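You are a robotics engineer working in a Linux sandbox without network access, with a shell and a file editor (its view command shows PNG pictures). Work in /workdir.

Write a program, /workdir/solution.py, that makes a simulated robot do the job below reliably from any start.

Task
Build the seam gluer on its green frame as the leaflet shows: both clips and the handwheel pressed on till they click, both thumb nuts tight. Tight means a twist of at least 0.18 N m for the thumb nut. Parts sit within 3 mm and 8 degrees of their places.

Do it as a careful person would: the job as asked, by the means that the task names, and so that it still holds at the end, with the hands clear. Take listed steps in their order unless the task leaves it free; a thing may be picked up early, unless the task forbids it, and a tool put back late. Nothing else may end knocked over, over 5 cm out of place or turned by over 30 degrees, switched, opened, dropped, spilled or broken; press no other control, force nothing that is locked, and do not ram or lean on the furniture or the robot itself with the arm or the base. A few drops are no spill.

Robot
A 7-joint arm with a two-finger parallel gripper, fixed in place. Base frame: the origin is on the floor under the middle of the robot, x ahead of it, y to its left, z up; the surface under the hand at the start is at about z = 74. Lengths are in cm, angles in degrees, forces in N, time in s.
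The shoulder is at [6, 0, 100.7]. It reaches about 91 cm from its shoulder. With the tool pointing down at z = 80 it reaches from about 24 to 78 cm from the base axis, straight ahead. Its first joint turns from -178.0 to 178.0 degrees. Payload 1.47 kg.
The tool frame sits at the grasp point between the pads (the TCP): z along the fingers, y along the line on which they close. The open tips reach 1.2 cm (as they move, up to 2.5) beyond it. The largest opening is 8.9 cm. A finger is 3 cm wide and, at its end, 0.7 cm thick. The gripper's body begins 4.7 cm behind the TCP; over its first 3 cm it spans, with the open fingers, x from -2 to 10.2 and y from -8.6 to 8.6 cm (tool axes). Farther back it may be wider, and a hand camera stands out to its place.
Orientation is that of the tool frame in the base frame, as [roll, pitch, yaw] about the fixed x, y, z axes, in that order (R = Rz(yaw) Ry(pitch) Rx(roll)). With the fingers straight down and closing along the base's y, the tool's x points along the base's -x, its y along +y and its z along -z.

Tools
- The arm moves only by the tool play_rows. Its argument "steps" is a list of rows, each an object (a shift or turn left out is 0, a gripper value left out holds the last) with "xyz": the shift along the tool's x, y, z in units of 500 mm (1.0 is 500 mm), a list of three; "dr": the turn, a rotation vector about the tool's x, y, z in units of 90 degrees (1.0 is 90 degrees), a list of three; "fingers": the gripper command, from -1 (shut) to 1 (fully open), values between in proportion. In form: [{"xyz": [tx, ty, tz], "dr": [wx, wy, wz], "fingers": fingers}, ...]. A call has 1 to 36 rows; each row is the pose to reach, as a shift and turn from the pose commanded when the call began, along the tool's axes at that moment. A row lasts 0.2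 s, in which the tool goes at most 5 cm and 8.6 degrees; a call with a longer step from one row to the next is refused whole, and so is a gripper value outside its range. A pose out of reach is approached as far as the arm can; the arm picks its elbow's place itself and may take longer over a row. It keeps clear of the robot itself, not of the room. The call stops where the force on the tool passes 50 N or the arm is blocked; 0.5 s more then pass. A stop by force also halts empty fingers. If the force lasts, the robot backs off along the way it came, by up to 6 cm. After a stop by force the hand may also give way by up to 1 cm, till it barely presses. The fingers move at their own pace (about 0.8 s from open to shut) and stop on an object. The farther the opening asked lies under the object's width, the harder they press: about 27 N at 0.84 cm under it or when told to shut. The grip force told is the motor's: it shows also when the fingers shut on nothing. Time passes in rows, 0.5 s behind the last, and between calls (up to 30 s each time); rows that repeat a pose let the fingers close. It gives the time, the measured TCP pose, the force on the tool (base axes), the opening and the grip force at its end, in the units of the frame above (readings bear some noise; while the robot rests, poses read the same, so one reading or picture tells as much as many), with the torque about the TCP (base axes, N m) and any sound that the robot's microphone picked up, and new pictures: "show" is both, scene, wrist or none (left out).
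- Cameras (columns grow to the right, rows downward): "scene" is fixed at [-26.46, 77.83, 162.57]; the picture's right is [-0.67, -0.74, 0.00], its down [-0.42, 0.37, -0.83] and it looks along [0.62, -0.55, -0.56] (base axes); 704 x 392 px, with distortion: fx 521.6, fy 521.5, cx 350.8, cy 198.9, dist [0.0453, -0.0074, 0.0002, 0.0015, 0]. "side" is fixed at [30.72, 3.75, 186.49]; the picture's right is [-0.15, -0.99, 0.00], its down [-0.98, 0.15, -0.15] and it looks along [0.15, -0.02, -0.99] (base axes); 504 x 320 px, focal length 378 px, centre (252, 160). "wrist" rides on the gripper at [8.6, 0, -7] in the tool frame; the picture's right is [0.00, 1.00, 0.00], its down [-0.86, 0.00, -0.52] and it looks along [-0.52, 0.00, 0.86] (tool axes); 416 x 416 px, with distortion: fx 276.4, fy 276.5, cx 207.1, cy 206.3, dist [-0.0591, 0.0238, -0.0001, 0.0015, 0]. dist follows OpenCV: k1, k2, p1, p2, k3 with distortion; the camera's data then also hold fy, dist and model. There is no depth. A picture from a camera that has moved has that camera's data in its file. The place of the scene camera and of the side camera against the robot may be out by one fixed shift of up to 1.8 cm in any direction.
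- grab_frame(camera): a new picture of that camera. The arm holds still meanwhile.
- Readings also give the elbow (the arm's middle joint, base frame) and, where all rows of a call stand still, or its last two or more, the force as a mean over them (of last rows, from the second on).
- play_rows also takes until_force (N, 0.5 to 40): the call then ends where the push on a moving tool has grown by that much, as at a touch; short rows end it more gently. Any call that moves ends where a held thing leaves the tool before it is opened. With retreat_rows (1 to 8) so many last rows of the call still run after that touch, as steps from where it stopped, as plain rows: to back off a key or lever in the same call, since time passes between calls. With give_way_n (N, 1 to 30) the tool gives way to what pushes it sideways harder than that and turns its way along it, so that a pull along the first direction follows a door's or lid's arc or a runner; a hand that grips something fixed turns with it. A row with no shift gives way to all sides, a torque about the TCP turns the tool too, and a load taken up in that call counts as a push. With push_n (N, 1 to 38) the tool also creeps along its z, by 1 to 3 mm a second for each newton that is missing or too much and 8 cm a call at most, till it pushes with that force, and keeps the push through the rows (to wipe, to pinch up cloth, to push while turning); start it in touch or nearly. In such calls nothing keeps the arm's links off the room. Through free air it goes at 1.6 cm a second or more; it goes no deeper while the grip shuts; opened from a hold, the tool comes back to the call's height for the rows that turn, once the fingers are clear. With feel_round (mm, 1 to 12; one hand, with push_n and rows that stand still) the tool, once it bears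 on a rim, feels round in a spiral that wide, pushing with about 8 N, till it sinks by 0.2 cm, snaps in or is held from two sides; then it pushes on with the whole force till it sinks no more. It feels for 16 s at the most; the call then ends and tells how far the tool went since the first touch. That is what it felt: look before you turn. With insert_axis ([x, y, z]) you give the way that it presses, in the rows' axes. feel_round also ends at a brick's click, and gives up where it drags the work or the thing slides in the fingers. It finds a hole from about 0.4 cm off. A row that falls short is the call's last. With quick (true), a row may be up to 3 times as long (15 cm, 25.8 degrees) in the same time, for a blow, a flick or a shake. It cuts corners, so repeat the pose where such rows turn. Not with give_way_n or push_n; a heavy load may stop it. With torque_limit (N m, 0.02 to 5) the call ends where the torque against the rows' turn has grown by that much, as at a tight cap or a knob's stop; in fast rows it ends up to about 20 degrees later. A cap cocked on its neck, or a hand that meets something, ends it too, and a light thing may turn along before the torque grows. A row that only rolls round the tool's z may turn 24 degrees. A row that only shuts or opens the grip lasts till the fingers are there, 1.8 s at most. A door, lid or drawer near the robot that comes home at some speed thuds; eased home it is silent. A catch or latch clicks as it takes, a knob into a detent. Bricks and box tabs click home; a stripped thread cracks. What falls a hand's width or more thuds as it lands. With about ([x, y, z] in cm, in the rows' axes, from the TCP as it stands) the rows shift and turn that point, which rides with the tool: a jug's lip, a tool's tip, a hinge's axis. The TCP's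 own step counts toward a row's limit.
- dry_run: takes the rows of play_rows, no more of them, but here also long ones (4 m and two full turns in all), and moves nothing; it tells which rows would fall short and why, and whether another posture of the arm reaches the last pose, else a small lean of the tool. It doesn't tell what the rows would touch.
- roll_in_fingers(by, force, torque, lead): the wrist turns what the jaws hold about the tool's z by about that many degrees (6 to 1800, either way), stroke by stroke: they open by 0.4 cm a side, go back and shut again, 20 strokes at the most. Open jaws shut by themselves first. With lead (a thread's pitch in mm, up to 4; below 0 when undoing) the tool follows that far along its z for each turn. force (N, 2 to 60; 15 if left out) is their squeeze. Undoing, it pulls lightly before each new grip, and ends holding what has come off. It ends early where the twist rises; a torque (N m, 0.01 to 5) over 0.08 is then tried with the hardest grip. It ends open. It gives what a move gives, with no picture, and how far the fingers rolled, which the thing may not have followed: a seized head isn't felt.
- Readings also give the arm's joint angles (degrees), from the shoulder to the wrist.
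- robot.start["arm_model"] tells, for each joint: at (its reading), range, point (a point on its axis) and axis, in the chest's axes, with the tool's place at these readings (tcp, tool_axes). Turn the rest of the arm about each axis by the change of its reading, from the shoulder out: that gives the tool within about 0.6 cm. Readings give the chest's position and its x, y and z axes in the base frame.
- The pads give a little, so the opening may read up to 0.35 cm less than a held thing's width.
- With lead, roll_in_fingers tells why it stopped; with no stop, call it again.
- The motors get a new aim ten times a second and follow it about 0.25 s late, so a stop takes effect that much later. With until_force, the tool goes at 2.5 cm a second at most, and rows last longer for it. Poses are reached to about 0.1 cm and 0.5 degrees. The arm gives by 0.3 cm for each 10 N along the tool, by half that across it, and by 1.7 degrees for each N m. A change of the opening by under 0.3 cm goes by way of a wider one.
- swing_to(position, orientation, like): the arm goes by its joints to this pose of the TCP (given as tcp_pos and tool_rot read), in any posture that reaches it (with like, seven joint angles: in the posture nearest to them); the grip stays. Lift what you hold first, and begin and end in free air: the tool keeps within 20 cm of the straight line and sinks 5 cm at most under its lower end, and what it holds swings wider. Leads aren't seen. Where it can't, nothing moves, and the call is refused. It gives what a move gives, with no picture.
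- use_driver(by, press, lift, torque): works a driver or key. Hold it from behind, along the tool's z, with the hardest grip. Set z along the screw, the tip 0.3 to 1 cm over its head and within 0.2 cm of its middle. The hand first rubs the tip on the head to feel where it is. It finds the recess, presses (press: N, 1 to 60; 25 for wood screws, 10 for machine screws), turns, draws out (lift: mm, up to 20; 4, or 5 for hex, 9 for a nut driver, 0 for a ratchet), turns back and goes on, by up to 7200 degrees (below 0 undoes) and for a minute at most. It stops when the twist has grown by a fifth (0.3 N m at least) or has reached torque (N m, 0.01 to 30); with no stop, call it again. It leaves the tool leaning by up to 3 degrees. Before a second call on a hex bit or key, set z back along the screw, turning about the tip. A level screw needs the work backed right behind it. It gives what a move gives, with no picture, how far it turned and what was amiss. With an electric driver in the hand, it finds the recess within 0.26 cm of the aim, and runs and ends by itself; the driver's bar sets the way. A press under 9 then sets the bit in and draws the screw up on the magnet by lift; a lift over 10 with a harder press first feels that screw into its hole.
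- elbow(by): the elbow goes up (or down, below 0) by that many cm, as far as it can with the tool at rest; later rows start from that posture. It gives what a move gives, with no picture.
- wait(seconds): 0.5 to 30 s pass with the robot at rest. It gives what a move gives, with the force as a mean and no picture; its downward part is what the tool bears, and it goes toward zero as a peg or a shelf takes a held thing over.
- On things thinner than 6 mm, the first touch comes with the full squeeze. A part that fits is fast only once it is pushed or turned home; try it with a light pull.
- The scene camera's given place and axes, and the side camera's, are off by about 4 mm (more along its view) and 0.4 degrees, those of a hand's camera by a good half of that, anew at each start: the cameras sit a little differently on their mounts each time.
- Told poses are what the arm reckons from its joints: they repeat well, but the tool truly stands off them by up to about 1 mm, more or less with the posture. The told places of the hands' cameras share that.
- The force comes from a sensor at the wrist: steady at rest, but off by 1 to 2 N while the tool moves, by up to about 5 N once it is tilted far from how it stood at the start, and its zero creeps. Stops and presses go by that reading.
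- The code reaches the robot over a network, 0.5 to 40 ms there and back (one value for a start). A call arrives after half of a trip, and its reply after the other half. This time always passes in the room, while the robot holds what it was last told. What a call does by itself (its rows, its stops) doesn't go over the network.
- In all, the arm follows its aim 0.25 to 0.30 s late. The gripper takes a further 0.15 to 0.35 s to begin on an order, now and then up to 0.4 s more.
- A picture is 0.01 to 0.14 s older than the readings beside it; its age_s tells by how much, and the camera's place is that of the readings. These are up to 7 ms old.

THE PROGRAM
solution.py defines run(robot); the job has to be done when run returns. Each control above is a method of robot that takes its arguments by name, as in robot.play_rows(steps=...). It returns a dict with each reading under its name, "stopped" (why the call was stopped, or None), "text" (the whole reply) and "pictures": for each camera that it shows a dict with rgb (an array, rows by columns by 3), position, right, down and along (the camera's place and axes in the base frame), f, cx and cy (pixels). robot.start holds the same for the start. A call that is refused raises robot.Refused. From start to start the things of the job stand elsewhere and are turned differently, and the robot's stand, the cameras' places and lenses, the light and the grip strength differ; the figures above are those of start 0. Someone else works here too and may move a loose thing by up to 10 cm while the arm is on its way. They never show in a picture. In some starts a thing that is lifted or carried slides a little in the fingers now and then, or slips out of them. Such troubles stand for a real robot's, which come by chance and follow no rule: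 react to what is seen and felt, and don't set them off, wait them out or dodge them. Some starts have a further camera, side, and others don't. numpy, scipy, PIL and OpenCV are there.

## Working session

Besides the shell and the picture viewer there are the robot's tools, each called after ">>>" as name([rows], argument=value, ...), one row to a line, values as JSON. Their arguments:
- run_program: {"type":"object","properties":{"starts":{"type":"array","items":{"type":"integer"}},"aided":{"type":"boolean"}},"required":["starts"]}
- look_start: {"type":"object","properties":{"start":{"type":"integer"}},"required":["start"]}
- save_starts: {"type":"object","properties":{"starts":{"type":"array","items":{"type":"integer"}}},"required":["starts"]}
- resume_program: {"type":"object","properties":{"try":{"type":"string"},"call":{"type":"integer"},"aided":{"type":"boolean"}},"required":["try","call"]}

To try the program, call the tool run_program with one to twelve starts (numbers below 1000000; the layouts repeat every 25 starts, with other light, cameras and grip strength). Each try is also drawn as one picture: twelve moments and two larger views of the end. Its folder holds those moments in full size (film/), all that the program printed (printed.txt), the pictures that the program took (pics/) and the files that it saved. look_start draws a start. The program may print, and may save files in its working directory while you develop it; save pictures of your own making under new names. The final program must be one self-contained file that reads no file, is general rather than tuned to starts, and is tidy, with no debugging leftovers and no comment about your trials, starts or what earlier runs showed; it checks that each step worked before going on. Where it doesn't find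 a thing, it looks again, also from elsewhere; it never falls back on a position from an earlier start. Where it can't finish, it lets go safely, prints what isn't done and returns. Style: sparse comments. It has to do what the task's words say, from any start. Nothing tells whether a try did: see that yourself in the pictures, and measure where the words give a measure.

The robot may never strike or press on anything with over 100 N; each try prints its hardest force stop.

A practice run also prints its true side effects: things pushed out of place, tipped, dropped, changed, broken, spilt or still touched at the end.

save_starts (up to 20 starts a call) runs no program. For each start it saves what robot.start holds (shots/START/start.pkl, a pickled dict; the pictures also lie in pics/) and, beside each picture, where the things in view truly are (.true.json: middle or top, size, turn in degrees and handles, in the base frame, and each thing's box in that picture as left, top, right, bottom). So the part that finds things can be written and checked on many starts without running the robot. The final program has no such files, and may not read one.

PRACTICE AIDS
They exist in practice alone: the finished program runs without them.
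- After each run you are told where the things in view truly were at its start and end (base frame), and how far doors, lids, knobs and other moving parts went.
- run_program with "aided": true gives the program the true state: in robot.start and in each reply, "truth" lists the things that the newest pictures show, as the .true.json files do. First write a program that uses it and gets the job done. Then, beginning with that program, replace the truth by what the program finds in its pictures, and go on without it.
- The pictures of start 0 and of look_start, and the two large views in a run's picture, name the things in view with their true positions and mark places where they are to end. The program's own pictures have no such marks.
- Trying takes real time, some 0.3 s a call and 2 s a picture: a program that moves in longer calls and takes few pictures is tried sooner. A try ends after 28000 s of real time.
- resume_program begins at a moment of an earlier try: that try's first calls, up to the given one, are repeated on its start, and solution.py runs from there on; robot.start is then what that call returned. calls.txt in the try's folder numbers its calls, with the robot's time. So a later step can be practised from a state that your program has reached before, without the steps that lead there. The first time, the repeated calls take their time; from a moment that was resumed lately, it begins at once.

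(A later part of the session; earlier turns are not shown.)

View /workdir/out/m.png

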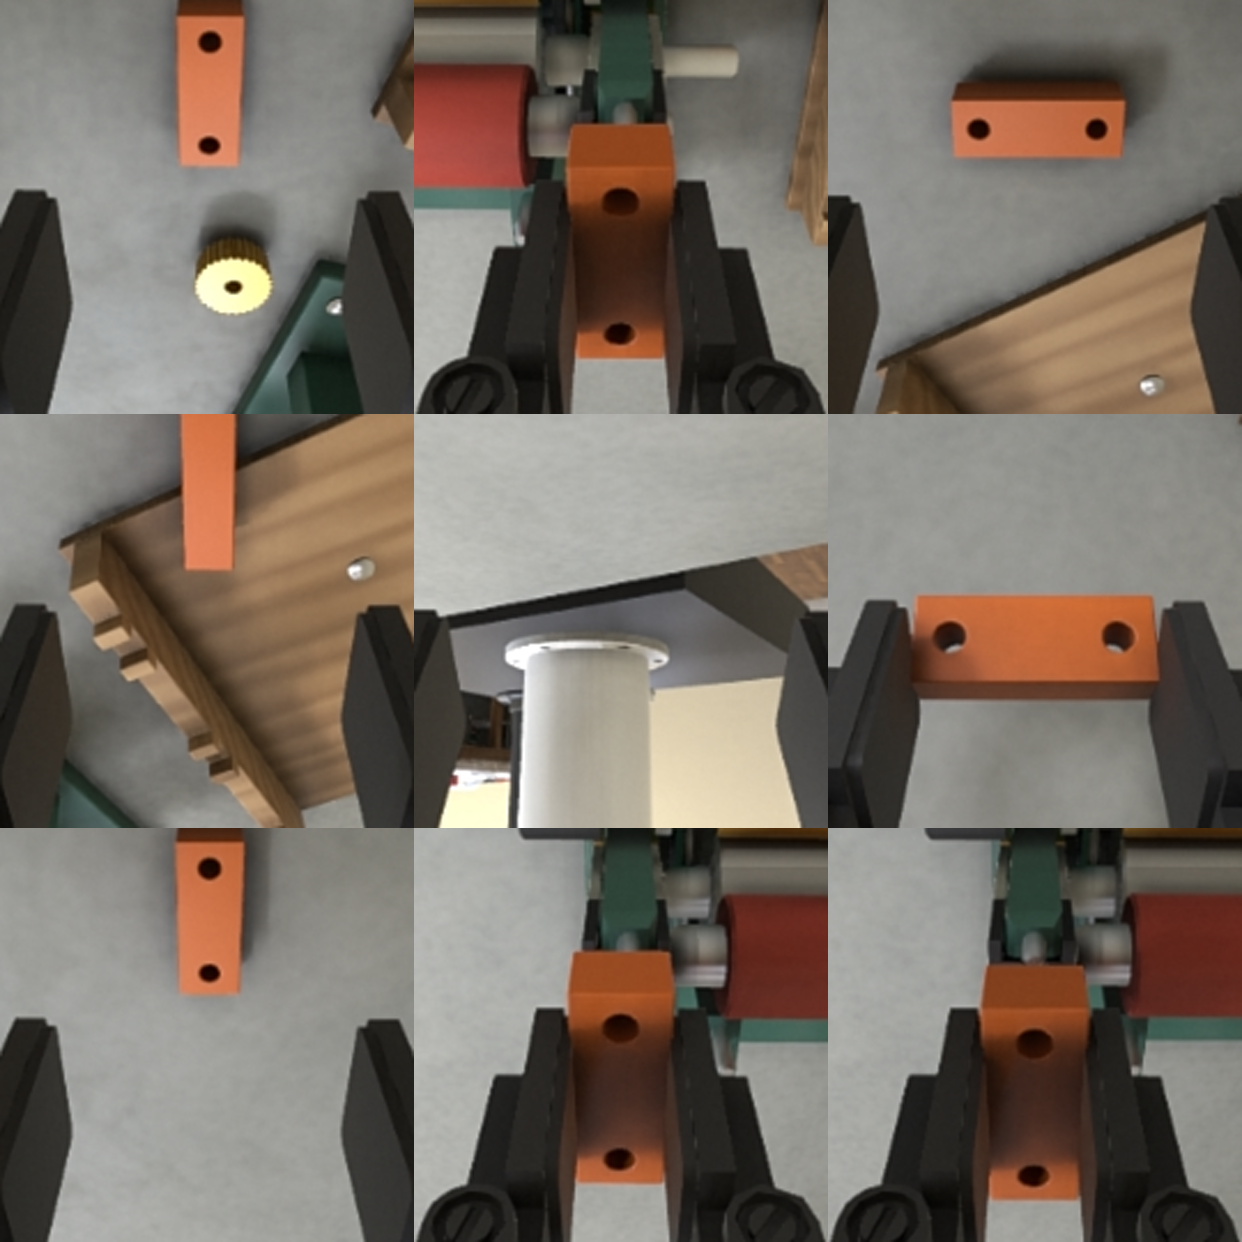

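```bash
cd /workdir/runs; for d in 013_start2 022_start1 024_start0 028_start4; do echo "=== $d"; sed -n '/MOUNT CLIP/,/MOUNT WHEEL/p' $d/log.txt | grep "MOUNT\|MISHAP\|snap\|pop\|stray\|plan CLIP\|INJECT" | sed 's/pick \[[^]]*\]//; s/put \[[^]]*\]//' | cut -c1-150 | awk '!(/plan/ && last ~ /plan/){print} {last=$0}' | head -40; done; cat ../shots/0/pics/*scene.true.json | head -c 900
```

```text
=== 013_start2
== MOUNT CLIP [ 0.   -7.42 11.68] after call 184
  plan CLIP at [43.58 -9.08 74.66] cost 1.0  yaw -146.5 tilt [-0.1  0.3] w4.80 G[0.   0.   2.44]  yaw -89.9 tilt [ 0. -0.] drop 0.0 direct
  MISHAP a move fell short
  plan CLIP at [72.88 -0.75 74.68] cost 0.5  yaw -74.9 tilt [ 0.  -0.1] w1.80 G[0.   0.   2.96]  yaw 0.1 tilt [ 0. -0.] drop 0.0 direct
   #205 t364 play 21 {'until_force': 30} -> [-0.08 -7.44 14.71] yaw -0.3 tilt [0.2 0.4] F[-8.2  2.  13.8] w1.82 q[  2   0  53 -10] heard: snap
== MOUNT CLIP [ 0.    7.42 11.68] after call 208
  plan CLIP at [49.21 -8.61 74.65] cost 15.0  yaw 57.7 tilt [10.3 -6.3] w4.80 G[-0.    0.76 -2.07]  yaw 45.0 tilt [ 8.5 -8.5] drop 0.0 STAGE
   #251 t530 play 21 {'until_force': 30} -> [-0.02  9.4  13.07] yaw 90.0 tilt [-52.9  -0.1] F[-3.5 -3.8 15.4] w4.79 q[  4 -47  85 -42] heard: snap
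== MOUNT WHEEL [  0.   -10.1    5.67] after call 254
=== 022_start1
== MOUNT CLIP (0, -7.42, 11.83) after call 267 real 834 robot 661
  plan CLIP at [ 71.18 -25.2   74.68] cost 0.1  yaw -21.2 tilt [-0.2 -0.3] w4.80 G[0.   0.   2.44]  yaw -90.2 tilt [-0. -0.] drop 0.0 direct
  MISHAP the orange clip doesn't go in
  plan CLIP at [ 35.81 -24.52  75.17] cost 0.4  yaw -0.7 tilt [ 0.8 32. ] w4.80 G[0.   0.08 2.59]  yaw -90.2 tilt [-6.  0.] drop 0.0 direct
  MISHAP the orange clip isn't where it was
  stray [-21.45 -22.68   1.52] r[125.7 126.   -0.9] 0.77 ;
  stray [-21.47 -22.68   0.16] r[ 1.5  2.3 89.8] 0.69 ;
  plan CLIP at [ 35.4  -24.49  74.68] cost 0.1  yaw -0.4 tilt [-0.5  2.4] w4.80 G[0.   0.   2.44]  yaw -90.2 tilt [-0. -0.] drop 0.0 direct
   #366 t715 play 5 {'until_force': 25} -> [ 0.17 -6.   11.62] yaw -89.8 tilt [-40.7   0.2] F[-7.3  0.  21.8] w4.77 q[-32 -36  54 119] heard: snap
== MOUNT CLIP (0, 7.42, 11.83) after call 370 real 1093 robot 910
  stray [ -1.9  -38.15   1.4 ] r[179.3  15.3   0. ] 0.66 T-E [0.11 0.14 0.18];
  stray [ -1.93 -38.03   1.79] r[-177.9  -15.     0.7] 0.57 T-E [ 0.15 -0.   -0.21];
  plan CLIP at [ 54.85 -39.9   74.91] cost 12.1  yaw 9.4 tilt [1.4 0.6] w1.80 G[ 0.    0.   -1.25]  yaw 0.0 tilt [ 0. -0.] drop 0.0 STAGE
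  MISHAP a move fell short (stopped in row 3: the held thing left the tool; the commanded pose is now the measured one)
  MISHAP the orange clip couldn't be seated
=== 024_start0
== MOUNT CLIP (0, -7.42, 11.83) after call 323 real 1064 robot 831
  plan CLIP at [ 55.94 -20.25  74.75] cost 5.6  yaw -100.0 tilt [0.1 0. ] w4.80 G[0.   0.6  2.44]  yaw -90.0 tilt [-0. -0.] drop 0.0 direct
  MISHAP the grip on the orange clip failed
  plan CLIP at [39.31 -5.9  74.7 ] cost 0.6  yaw 68.3 tilt [0.1 0.2] w1.80 G[0.   0.   2.96]  yaw 0.0 tilt [-0. -0.] drop 0.0 direct
   #342 t734 play 9 {'until_force': 25} -> [-0.04 -7.45 14.76] yaw 0.0 tilt [ 0.3 -0. ] F[-5.7  1.1 10.9] w1.80 q[-49  21  57 -30] heard: snap
== MOUNT CLIP (0, 7.42, 11.83) after call 346 real 1114 robot 878
  plan CLIP at [ 55.93 -20.28  74.65] cost 5.6  yaw -99.9 tilt [-0. -0.] w4.80 G[0.   0.6  2.44]  yaw -90.0 tilt [-0. -0.] drop 0.0 direct
  MISHAP the grip on the orange clip failed
  plan CLIP at [ 55.93 -20.23  74.65] cost 7.1  yaw -99.8 tilt [ 5.9 -1. ] w4.80 G[0.   1.12 3.35]  yaw -90.0 tilt [ 6. -0.] drop 0.0 direct
  MISHAP the grip on the orange clip failed
  plan CLIP at [ 55.92 -20.25  74.65] cost 9.7  yaw -99.9 tilt [-0. -0.] w4.80 G[0.   0.6  2.44]  yaw 60.0 tilt [ 0. -0.] drop 0.0 STAGE
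  MISHAP the grip on the orange clip failed
  plan CLIP at [ 55.96 -20.24  74.65] cost 11.4  yaw -99.7 tilt [ 5.9 -1. ] w4.80 G[0.   1.12 3.35]  yaw 0.0 tilt [-0.  6.] drop 0.0 STAGE
  stray [ -1.05 -13.61   0.08] r[  0.4  -0.5 -10.2] 0.81 ;
  stray [ -1.05 -13.62   0.07] r[-0.1 -0.1 -9.8] 0.70 ;
  plan CLIP at [ 55.94 -20.3   74.72] cost 5.7  yaw -99.8 tilt [-0.1 -0.1] w4.80 G[0.   0.6  2.44]  yaw -90.0 tilt [-0. -0.] drop 0.0 direct
  MISHAP the grip on the orange clip failed
  plan CLIP at [ 55.93 -20.28  74.65] cost 7.1  yaw -99.9 tilt [ 5.9 -1. ] w4.80 G[0.   1.12 3.35]  yaw -90.0 tilt [ 6. -0.] drop 0.0 direct
  MISHAP the grip on the orange clip failed
  plan CLIP at [ 55.95 -20.26  74.65] cost 9.7  yaw -99.8 tilt [-0. -0.] w4.80 G[0.   0.6  2.44]  yaw 60.0 tilt [ 0. -0.] drop 0.0 STAGE
  MISHAP the grip on the orange clip failed
  plan CLIP at [ 55.95 -20.25  74.65] cost 11.4  yaw -99.8 tilt [ 5.9 -1. ] w4.80 G[0.   1.12 3.35]  yaw 0.0 tilt [-0.  6.] drop 0.0 STAGE
  stray [ -1.05 -13.59   0.07] r[  0.8  -0.6 -10.3] 0.81 ;
  stray [ -1.06 -13.62   0.06] r[-0.1 -0.  -9.7] 0.72 ;
  plan CLIP at [ 55.93 -20.3   74.71] cost 5.6  yaw -99.7 tilt [-0.1 -0. ] w4.80 G[0.   0.6  2.44]  yaw -90.0 tilt [-0. -0.] drop 0.0 direct
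  MISHAP the grip on the orange clip failed
  plan CLIP at [ 55.93 -20.26  74.65] cost 7.1  yaw -99.8 tilt [ 5.9 -1. ] w4.80 G[0.   1.12 3.35]  yaw -90.0 tilt [ 6. -0.] drop 0.0 direct
  MISHAP the grip on the orange clip failed
  plan CLIP at [ 55.92 -20.24  74.65] cost 9.6  yaw -99.7 tilt [-0.  0.] w4.80 G[0.   0.6  2.44]  yaw 60.0 tilt [ 0. -0.] drop 0.0 STAGE
  MISHAP the grip on the orange clip failed
  plan CLIP at [ 55.95 -20.25  74.65] cost 11.4  yaw -99.9 tilt [ 5.9 -1. ] w4.80 G[0.   1.12 3.35]  yaw 0.0 tilt [-0.  6.] drop 0.0 STAGE
  stray [ -1.03 -13.58   0.11] r[  1.1  -0.8 -10.2] 0.80 ;
  stray [ -1.05 -13.62   0.08] r[-0.2 -0.1 -9.7] 0.73 ;
  plan CLIP at [ 55.93 -20.3   74.73] cost 5.6  yaw -99.7 tilt [-0.2 -0.1] w4.80 G[0.   0.6  2.44]  yaw -90.0 tilt [-0. -0.] drop 0.0 direct
  MISHAP the grip on the orange clip failed
  plan CLIP at [ 55.94 -20.25  74.65] cost 7.1  yaw -99.8 tilt [ 5.9 -1. ] w4.80 G[0.   1.12 3.35]  yaw -90.0 tilt [ 6. -0.] drop 0.0 direct
  MISHAP the grip on the orange clip failed
  plan CLIP at [ 55.9  -20.22  74.65] cost 9.5  yaw -99.7 tilt [-0. -0.] w4.80 G[0.   0.6  2.44]  yaw 60.0 tilt [ 0. -0.] drop 0.0 STAGE
  MISHAP the grip on the orange clip failed
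  plan CLIP at [ 55.91 -20.27  74.65] cost 11.4  yaw -99.8 tilt [ 5.9 -1. ] w4.80 G[0.   1.12 3.35]  yaw 0.0 tilt [-0.  6.] drop 0.0 STAGE
=== 028_start4
== MOUNT CLIP (0, -7.42, 11.83) after call 359 real 1154 robot 818
  plan CLIP at [ 75.25 -36.17  74.69] cost 12.4  yaw -85.1 tilt [-29.9  -2.6] w4.80 G[0.   1.58 2.91]  yaw 30.0 tilt [ 15. -26.] drop 0.0 STAGE
   #386 t852 play 9 {'until_force': 25} -> [ 0.01 -7.38 14.7 ] yaw 0.4 tilt [ 0.2 -0.2] F[-4.6 -0.1  8.6] w1.79 q[13 -4 52 -3] heard: snap
== MOUNT CLIP (0, 7.42, 11.83) after call 390 real 1250 robot 910
  stray [  5.53 -39.86   0.13] r[ -0.1  -0.  -40.8] 0.71 ;
  stray [  5.59 -39.91   0.12] r[ -0.1  -0.1 -40.2] 0.76 ;
  plan CLIP at [ 62.53 -36.76  74.74] cost 5.7  yaw 49.7 tilt [-16.9  14.2] w4.80 G[0.   0.28 3.16]  yaw 89.9 tilt [-22.   0.] drop 0.0 direct
  MISHAP the orange clip doesn't go in
  stray [-19.06 -27.39   0.93] r[ 69.8 -68.5 -68.5] 0.57 ;
  stray [-19.09 -27.43   0.93] r[ 69.7 -68.3 -68.5] 0.58 ;
  plan CLIP at [ 37.17 -24.27  74.84] cost 18.0  yaw 1.1 tilt [-0.6 30.1] w4.80 G[ 0.    2.42 -0.88]  yaw -120.0 tilt [-45.  26.] drop 0.0 STAGE
  stray [-21.76 -27.46   0.07] r[  1.1  -0.2 -30.4] 0.80 ;
  stray [-21.77 -27.54   0.05] r[ -1.7  -0.1 -30. ] 0.78 ;
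  plan CLIP at [ 35.2  -24.34  74.66] cost 0.6  yaw -30.1 tilt [-1.7  0.3] w1.80 G[0.   0.   2.96]  yaw -0.1 tilt [-0. -0.] drop 0.0 direct
   #517 t1116 play 9 {'until_force': 25} -> [-0.01  7.45 14.8 ] yaw 0.6 tilt [-0.1 -0. ] F[-6.9 -2.  12.9] w1.79 q[-109  -38   63   37] heard: snap
== MOUNT WHEEL (0, -9.9, 5.8) after call 521 real 1645 robot 1270
{"time_s": 0.0, "things": [{"name": "low bronze bearing", "centre": [36.7, 4.9, 74.9], "size": [1.9, 3.2, 1.8], "yaw": -95.0, "tilt": 0, "foot_top_z": [74.0, 75.8], "box": [391, 273, 405, 288]}, {"name": "low bronze bearing", "centre": [81.6, 21.3, 74.9], "size": [1.9, 3.2, 1.8], "yaw": -66.0, "tilt": 0, "foot_top_z": [74.0, 75.8], "box": [235, 221, 250, 232]}, {"name": "tall white bearing", "centre": [37.3, -12.2, 75.9], "size": [1.9, 3.2, 3.8], "yaw": -20.0, "tilt": 0, "foot_top_z": [74.0, 77.8], "box": [434, 238, 449, 256]}, {"name": "tall white bearing", "centre": [68.4, -3.3, 75.9], "size": [1.9, 3.2, 3.8], "yaw": 4.0, "tilt": 0, "foot_top_z": [74.0, 77.8], "box": [332, 201, 344, 218]}, {"name": "black pressure block", "centre": [46.1, 15.5, 75.0], "size": [1.9, 3.2, 2.1], "yaw": 158.0, "tilt": 0, "foot_top_z": [74.0, 76.1], "box": [333, 273, 348, 287]}, {"name": "black pressure blo
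```

```bash
cd /workdir/runs; ls 028_start5/pics | tail -5; ls 028_start5/pics | grep -c true; ls 028_start5; grep -h -o '"name": "orange clip"[^}]*}' ../shots/*/pics/*.true.json | head -5; ls ../shots; ls ../data ../pics | head -40
```

```text
992_wrist.png
994_wrist.json
994_wrist.png
996_wrist.json
996_wrist.png
0
calls.txt
film
film.png
log.txt
looks.pkl
pics
printed.txt
solution.py
state142.pkl
state183.pkl
state198.pkl
state213.pkl
state251.pkl
state292.pkl
state364.pkl
state380.pkl
state396.pkl
state47.pkl
state61.pkl
state85.pkl
"name": "orange clip", "centre": [39.3, -5.9, 74.7], "size": [1.8, 4.8, 1.4], "yaw": 158.0, "tilt": 0, "foot_top_z": [74.0, 75.4], "box": [409, 251, 429, 263]}
"name": "orange clip", "centre": [39.3, -5.9, 74.7], "size": [1.8, 4.8, 1.4], "yaw": 158.0, "tilt": 0, "foot_top_z": [74.0, 75.4], "box": [269, 176, 286, 186]}
"name": "orange clip", "centre": [39.3, -5.9, 74.7], "size": [1.8, 4.8, 1.4], "yaw": 158.0, "tilt": 0, "foot_top_z": [74.0, 75.4], "box": [325, 111, 359, 134]}
"name": "orange clip", "centre": [55.0, -39.9, 74.7], "size": [1.8, 4.8, 1.4], "yaw": 100.0, "tilt": 0, "foot_top_z": [74.0, 75.4], "box": [326, 91, 341, 98]}
"name": "orange clip", "centre": [55.0, -39.9, 74.7], "size": [1.8, 4.8, 1.4], "yaw": 100.0, "tilt": 0, "foot_top_z": [74.0, 75.4], "box": [364, 258, 380, 279]}
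0
1
10
11
2
3
4
5
6
7
8
9
../data:
c0.pkl
c1.pkl
c10.pkl
c11.pkl
c2.pkl
c3.pkl
c4.pkl
c5.pkl
c6.pkl
c7.pkl
c8.pkl
c9.pkl
s0.pkl
s1.pkl
s10.pkl
s11.pkl
s2.pkl
s3.pkl
s4.pkl
s5.pkl
s6.pkl
s7.pkl
s8.pkl
s9.pkl
t0.pkl
t1.pkl
t10.pkl
t11.pkl
t2.pkl
t3.pkl
t4.pkl
t5.pkl
t6.pkl
t7.pkl
t8.pkl
t9.pkl

../pics:
```

```bash
cd /workdir; cp solution.py dev/sol_028.py; cat > solution.py <<'E'
def run(robot):
    r = robot.grab_frame(camera="wrist")
    t = r["truth"]; t = t["things"] if isinstance(t, dict) else t
    for o in t: print(o)
    r = robot.grab_frame(camera="scene")
    t = r["truth"]; t = t["things"] if isinstance(t, dict) else t
    for o in t:
        if "clip" in o["name"] or "block" in o["name"]: print(o)
E
```

```text
(no output)
```

>>> resume_program(try="028_start5", call=476, aided=true)

```text
start 5: the program ran to its end; ended at 1145 s after 2 calls; force stops 0; side effects: none; picture: runs/029_start5/film.png
truly, at the start (base frame, cm): low bronze bearing middle [73.3, 33.4, 74.9], turned 172.0 degrees; low bronze bearing middle [39.3, -1.8, 74.9], turned -4.0 degrees; tall white bearing middle [62.2, 14.6, 75.9], turned -127.0 degrees; tall white bearing middle [58.2, 20.1, 75.9], turned 177.0 degrees; black pressure block middle [41.2, 20.0, 75.0], turned -124.0 degrees; black pressure block middle [68.5, 11.9, 75.0], turned -59.0 degrees; steel paste roller middle [49.4, -31.3, 77.5], turned 0.0 degrees; red rubber roller middle [56.9, -30.2, 77.5], turned 0.0 degrees; brass metering rod middle [63.4, -29.1, 77.4], turned 0.0 degrees; paste pan middle [78.4, 25.0, 75.8], turned 171.0 degrees; feed table middle [52.8, 34.9, 75.7], turned -89.0 degrees; yellow delivery plate middle [67.6, 37.8, 74.4], turned -87.0 degrees; blue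 side guide middle [39.5, 34.6, 74.6], turned -37.0 degrees; blue side guide middle [61.7, 8.0, 74.6], turned -73.0 degrees; orange clip middle [71.7, -31.9, 74.7], turned -30.0 degrees; thumb nut middle [68.1, -14.7, 74.7], turned 4.0 degrees
truly, at the end (base frame, cm):
```

```bash
cd /workdir; cat runs/029_start5/printed.txt
```

```text
(no output)
```

```bash
cd /workdir; cat > solution.py <<'E'
def run(robot):
    def show(r):
        t = r.get("truth"); print(type(t), len(t or []), r["text"][:100].replace("\n", " "))
        t = t["things"] if isinstance(t, dict) else t
        for o in t or []:
            if "clip" in o["name"] or "block" in o["name"]: print(o)
    show(robot.start)
    show(robot.play_rows(steps=[{"xyz": [0, 0, -0.08]}, {"xyz": [0, 0, -0.16]}], show="both"))
    show(robot.grab_frame(camera="wrist"))
    show(robot.grab_frame(camera="scene"))
E
```

```text
(no output)
```

>>> resume_program(try="028_start5", call=476, aided=true)

```text
start 5: the program ran to its end; ended at 1146 s after 3 calls; force stops 0; side effects: none; picture: runs/030_start5/film.png
truly, at the start (base frame, cm): low bronze bearing middle [73.3, 33.4, 74.9], turned 172.0 degrees; low bronze bearing middle [39.3, -1.8, 74.9], turned -4.0 degrees; tall white bearing middle [62.2, 14.6, 75.9], turned -127.0 degrees; tall white bearing middle [58.2, 20.1, 75.9], turned 177.0 degrees; black pressure block middle [41.2, 20.0, 75.0], turned -124.0 degrees; black pressure block middle [68.5, 11.9, 75.0], turned -59.0 degrees; steel paste roller middle [49.4, -31.3, 77.5], turned 0.0 degrees; red rubber roller middle [56.9, -30.2, 77.5], turned 0.0 degrees; brass metering rod middle [63.4, -29.1, 77.4], turned 0.0 degrees; paste pan middle [78.4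, 25.0, 75.8], turned 171.0 degrees; feed table middle [52.8, 34.9, 75.7], turned -89.0 degrees; yellow delivery plate middle [67.6, 37.8, 74.4], turned -87.0 degrees; blue side guide middle [39.5, 34.6, 74.6], turned -37.0 degrees; blue side guide middle [61.7, 8.0, 74.6], turned -73.0 degrees; orange clip middle [71.7, -31.9, 74.7], turned -30.0 degrees; thumb nut middle [68.1, -14.7, 74.7], turned 4.0 degrees
truly, at the end (base frame, cm): 
<class 'list'> 0 time_s: 1144.9 tcp_pos: [35.81, -20.13, 83.88] tool_rot: [-179.8, 0.0, -60.2] contact_force: [0.0, -
<class 'list'> 0 time_s: 1145.9 tcp_pos: [35.75, -20.14, 91.94] tool_rot: [-179.7, -0.2, -60.0] contact_force: [0.2, 
<class 'list'> 0 taken
<class 'list'> 0 taken
```

```bash
cd /workdir; cat runs/030_start5/printed.txt; ls runs/030_start5 runs/030_start5/pics
```

```text
<class 'list'> 0 time_s: 1144.9 tcp_pos: [35.81, -20.13, 83.88] tool_rot: [-179.8, 0.0, -60.2] contact_force: [0.0, -
<class 'list'> 0 time_s: 1145.9 tcp_pos: [35.75, -20.14, 91.94] tool_rot: [-179.7, -0.2, -60.0] contact_force: [0.2, 
<class 'list'> 0 taken
<class 'list'> 0 taken
runs/030_start5:
calls.txt
film
film.png
pics
printed.txt
solution.py

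runs/030_start5/pics:
527_scene.json
527_scene.png
527_wrist.json
527_wrist.png
528_wrist.json
528_wrist.png
529_scene.json
529_scene.png
```

```bash
cd /workdir; cat > solution.py <<'E'
def run(robot):
    def show(r):
        t = r.get("truth"); print(len(t or []))
        for o in t or []:
            if "clip" in o["name"]: print(o)
    robot.swing_to(position=[36, -20, 93.5], orientation=[180, 0, -30])
    show(robot.grab_frame(camera="wrist"))
    robot.swing_to(position=[45, -35, 100], orientation=[180, 0, -30])
    show(robot.grab_frame(camera="scene"))
    show(robot.grab_frame(camera="wrist"))
E
```

```text
(no output)
```

>>> resume_program(try="028_start5", call=476, aided=true)

```text
start 5: the program ran to its end; ended at 1148 s after 5 calls; force stops 0; side effects: none; picture: runs/031_start5/film.png
truly, at the start (base frame, cm): low bronze bearing middle [73.3, 33.4, 74.9], turned 172.0 degrees; low bronze bearing middle [39.3, -1.8, 74.9], turned -4.0 degrees; tall white bearing middle [62.2, 14.6, 75.9], turned -127.0 degrees; tall white bearing middle [58.2, 20.1, 75.9], turned 177.0 degrees; black pressure block middle [41.2, 20.0, 75.0], turned -124.0 degrees; black pressure block middle [68.5, 11.9, 75.0], turned -59.0 degrees; steel paste roller middle [49.4, -31.3, 77.5], turned 0.0 degrees; red rubber roller middle [56.9, -30.2, 77.5], turned 0.0 degrees; brass metering rod middle [63.4, -29.1, 77.4], turned 0.0 degrees; paste pan middle [78.4, 25.0, 75.8], turned 171.0 degrees; feed table middle [52.8, 34.9, 75.7], turned -89.0 degrees; yellow delivery plate middle [67.6, 37.8, 74.4], turned -87.0 degrees; blue side guide middle [39.5, 34.6, 74.6], turned -37.0 degrees; blue side guide middle [61.7, 8.0, 74.6], turned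 -73.0 degrees; orange clip middle [71.7, -31.9, 74.7], turned -30.0 degrees; thumb nut middle [68.1, -14.7, 74.7], turned 4.0 degrees
truly, at the end (base frame, cm): 
0
0
0
```

View /workdir/runs/031_start5/film.png

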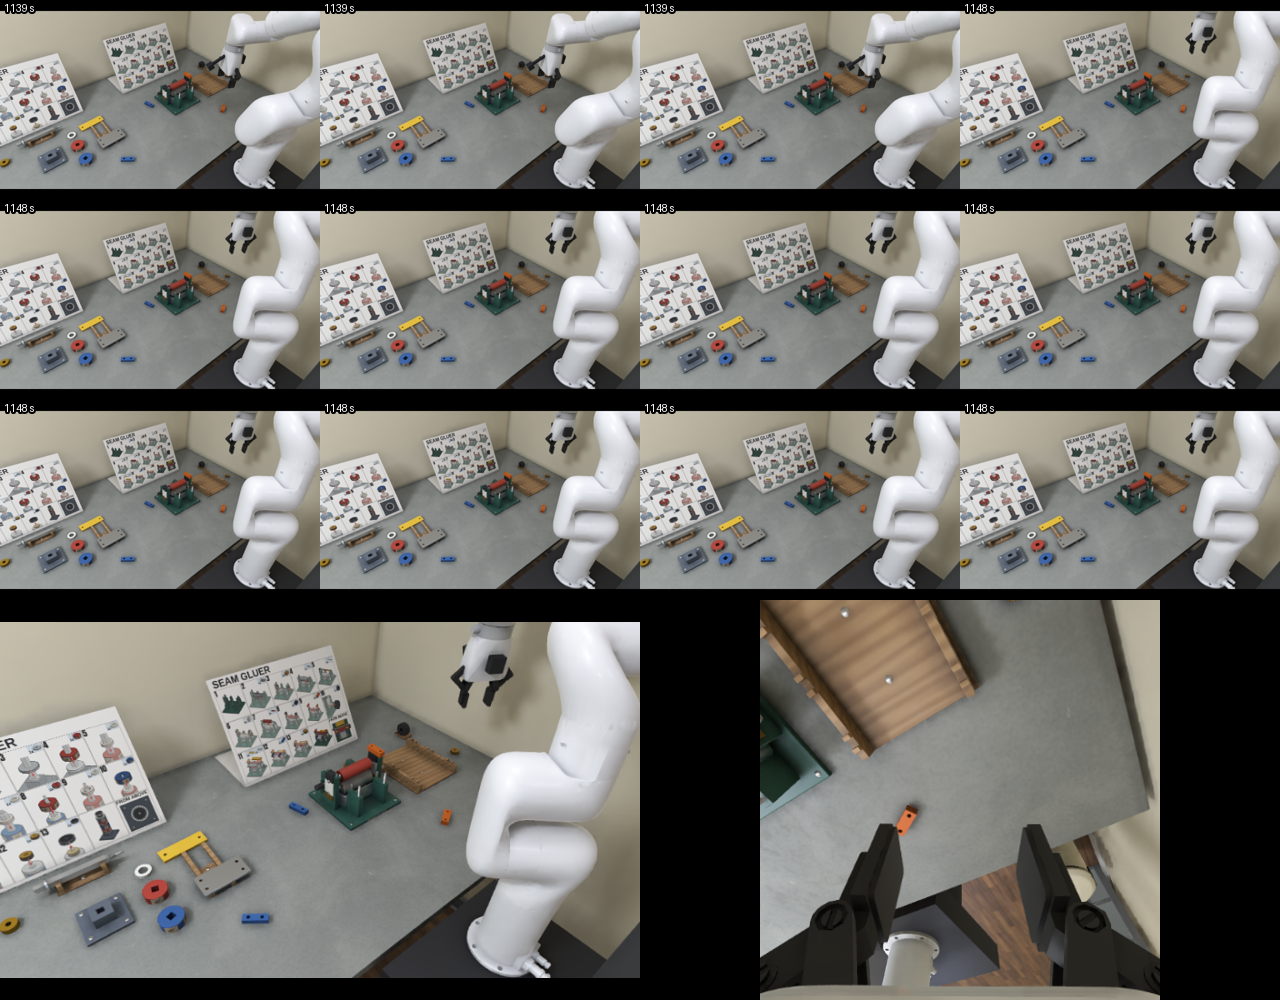

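```bash
cd /workdir; cp -r src src_028; cd dev; cat ed.py; cat p5.py; cat all.py; sed -n 1,60p ../src/c_fit.py
```

```text
def edit(f,*pairs):
    f=('/workdir/src/' if '/' not in f else '')+f; s=open(f).read()
    for a,b in pairs:
        if isinstance(a,tuple):
            i=s.index(a[0]); j=s.index(a[1],i) if a[1] else len(s); s=s[:i]+b+s[j:]
        else:
            assert s.count(a)==1,(f,a,s.count(a)); s=s.replace(a,b)
    open(f,'w').write(s)
from v8 import *
# parts dropped onto the frame: how many can be got out
seed=int(sys.argv[1]); rng=np.random.default_rng(seed); S0,V=scene(int(sys.argv[2])); Tf=S0.frame.T; N=int(sys.argv[3])
def stage(kind):
    S=copy.copy(S0); S.things=[S0.frame]+[Thing(t.kind,t.T) for t in S0.things[1:]]; S.shunned=[]
    for k,seats,mouth,drop in STEPS:
        if k is kind: break
        for seat,t in zip(seats,S.loose(k)): t.T=Tf@shift(*seat); t.loose=False
    return S,S.loose(kind)[0],Seat(kind,Tf@shift(*seats[0]),mouth+1-seats[0][2],drop)
def solve(S,thing,place):
    J=Job.__new__(Job); J.scene=S; J.held=None; J.regrips=0; txt=''
    for _ in range(4):
        if J.plan(thing,place): return txt+'grip'
        d=choose_rescue(Room(S,thing),thing)
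        if not d: return txt+'DEAD'
        if d[2] is None: return txt+'lift'
        txt+='pull-' if d[1] else 'top-'; thing.T=pose(d[2])@thing.T
    return txt+'LOOP'
for kind in [globals()[n] for n in sys.argv[4:]]:
    out=[]; t0=time.time()
    while len(out)<N:
        S,thing,place=stage(kind); rest=rng.choice(sorted(steady_rests(kind)))
        if kind is ROD and not out: T=Tf@nudge(pose([4.04,1.54,2.04]),np.r_[0,0,0,np.radians([-3.8,0,-5.4])])
        else:
            T=kind.lying(turn(EZ,rng.uniform(0,360) if kind.size.max()<8 else rng.normal(0,20))@RESTS[rest],S.table+rng.choice([0.95,0.95,1.32,0.02])); T=shift(*(apply(Tf,[rng.uniform(-11,10),rng.uniform(-10.5,10.5),0])-apply(T,kind.middle))[:2])@T
            P=apply(T,kind.shape.cloud)
            if S.inside(P,thing).any() or not (S.inside(apply(T,kind.middle)[None]-(apply(T,kind.middle)[2]-P[:,2].min()+0.1)*EZ,thing).any() or P[:,2].min()<S.table+0.1): continue
            if any(S.inside(apply(T,kind.middle)[None]+z*EZ,thing).any() for z in np.arange(0,12,0.3)): continue
        thing.T=T; p=apply(inv(Tf),thing.middle); r=solve(S,thing,place); out.append(r if r in('grip','lift') else f'{r}@{p.round(1)}r{rest}')
    print(NAME[kind],dict(collections.Counter(out)),f'{time.time()-t0:.0f}s',flush=True)
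from truth import *
NAME={v:n for n,v in list(globals().items()) if isinstance(v,Kind) and n.isupper()}
def describe(T):
    c=split(T); return f"yaw {c[6]:.0f} tilt {np.degrees(np.linalg.norm(c[3:6])):.0f}"
# ---------------------------------------------------------------- pictures and edge matching

class View:
    """A picture with the poses of its camera and of the hand, and the fingers that hide part of it."""

    def __init__(self, picture, camera, hand=None, fingers=None):
        self.picture, self.rgb = picture, picture["rgb"].astype(np.float32)
        self.h, self.w = self.rgb.shape[:2]
        self.f = np.array([picture["f"], picture.get("fy", picture["f"])], float)
        self.c = np.array([picture["cx"], picture["cy"]], float)
        self.dist = np.array(picture.get("dist", np.zeros(5)), float)
        self.camera, self.hand = camera, hand
        self.screens = [(fingers, hand)] if fingers else []
        r, g, b = self.rgb.transpose(2, 0, 1)
        luma = cv2.GaussianBlur(0.3 * r + 0.55 * g + 0.15 * b, (0, 0), 0.6)
        chroma = cv2.GaussianBlur(np.dstack([r - g, (r + g) / 2 - b]), (0, 0), 0.9)
        self.tones = np.dstack([luma, 0.6 * chroma])
        self.open = np.ones((self.h, self.w), np.uint8)
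        for shape, T in self.screens:
            for prism in shape.prisms:
                corners = self.project(apply(T, list(itertools.product(*zip(prism.low, prism.high)))))
                cv2.fillConvexPoly(self.open, cv2.convexHull(corners.astype(np.int32)), 0)
        log = np.log(cv2.GaussianBlur(self.rgb, (0, 0), 0.8) + 6)
        tint = np.dstack([log.mean(2), log[..., 0] - log[..., 1], log[..., 1] - log[..., 2]])
        dull = (self.open > 0) & (np.abs(tint[..., 1:]).max(2) < 0.25)
        self.tint = tint - np.median(tint[dull if dull.any() else self.open > 0], 0)
        shade = ndimage.median_filter((self.tint[..., 0] * dull)[4::8, 4::8], 13)
        self.tint[..., 0] -= cv2.resize(np.clip(shade, -0.4, 0.25), (self.w, self.h))

    def moved(self, hand):
        """The camera as it would stand with the hand at that pose."""
        view = copy.copy(self)
        view.camera, view.screens = hand @ inv(self.hand) @ self.camera, [(shape, hand) for shape, _ in self.screens]
        return view

    def project(self, P):
        Q = apply(inv(self.camera), P)
        x, y = (Q[..., k] / np.maximum(Q[..., 2], 0.5) for k in (0, 1))
        r2 = np.minimum(x * x + y * y, 1.5)
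        k1, k2, p1, p2, k3 = self.dist
        s = 1 + r2 * (k1 + r2 * (k2 + r2 * k3))
        return np.stack([x * s + 2 * p1 * x * y + p2 * (r2 + 2 * x * x),
                         y * s + 2 * p2 * x * y + p1 * (r2 + 2 * y * y)], -1) * self.f + self.c

    def rays(self, uv):
        K = np.array([[self.f[0], 0, self.c[0]], [0, self.f[1], self.c[1]], [0, 0, 1]])
        xy = cv2.undistortPoints(np.asarray(uv, float).reshape(-1, 1, 2), K, self.dist)[:, 0]
        return np.c_[xy, np.ones(len(xy))] @ self.camera[:3, :3].T

    def on_level(self, uv, z):
        d, eye = self.rays(uv), self.camera[:3, 3]
        return eye + d * ((z - eye[2]) / np.minimum(d[:, 2], -1e-3))[:, None]

    def shows(self, P, others=(), margin=4):
        uv = self.project(P)
        ok = np.all((uv > margin) & (uv < np.array([self.w, self.h]) - 1 - margin), 1)
        for shape, T in (*self.screens, *others):
            if ok.any():
                ok[ok] = ~shape.hides(apply(inv(T), P[ok]), apply(inv(T), self.camera[:3, 3]))
        return ok
```

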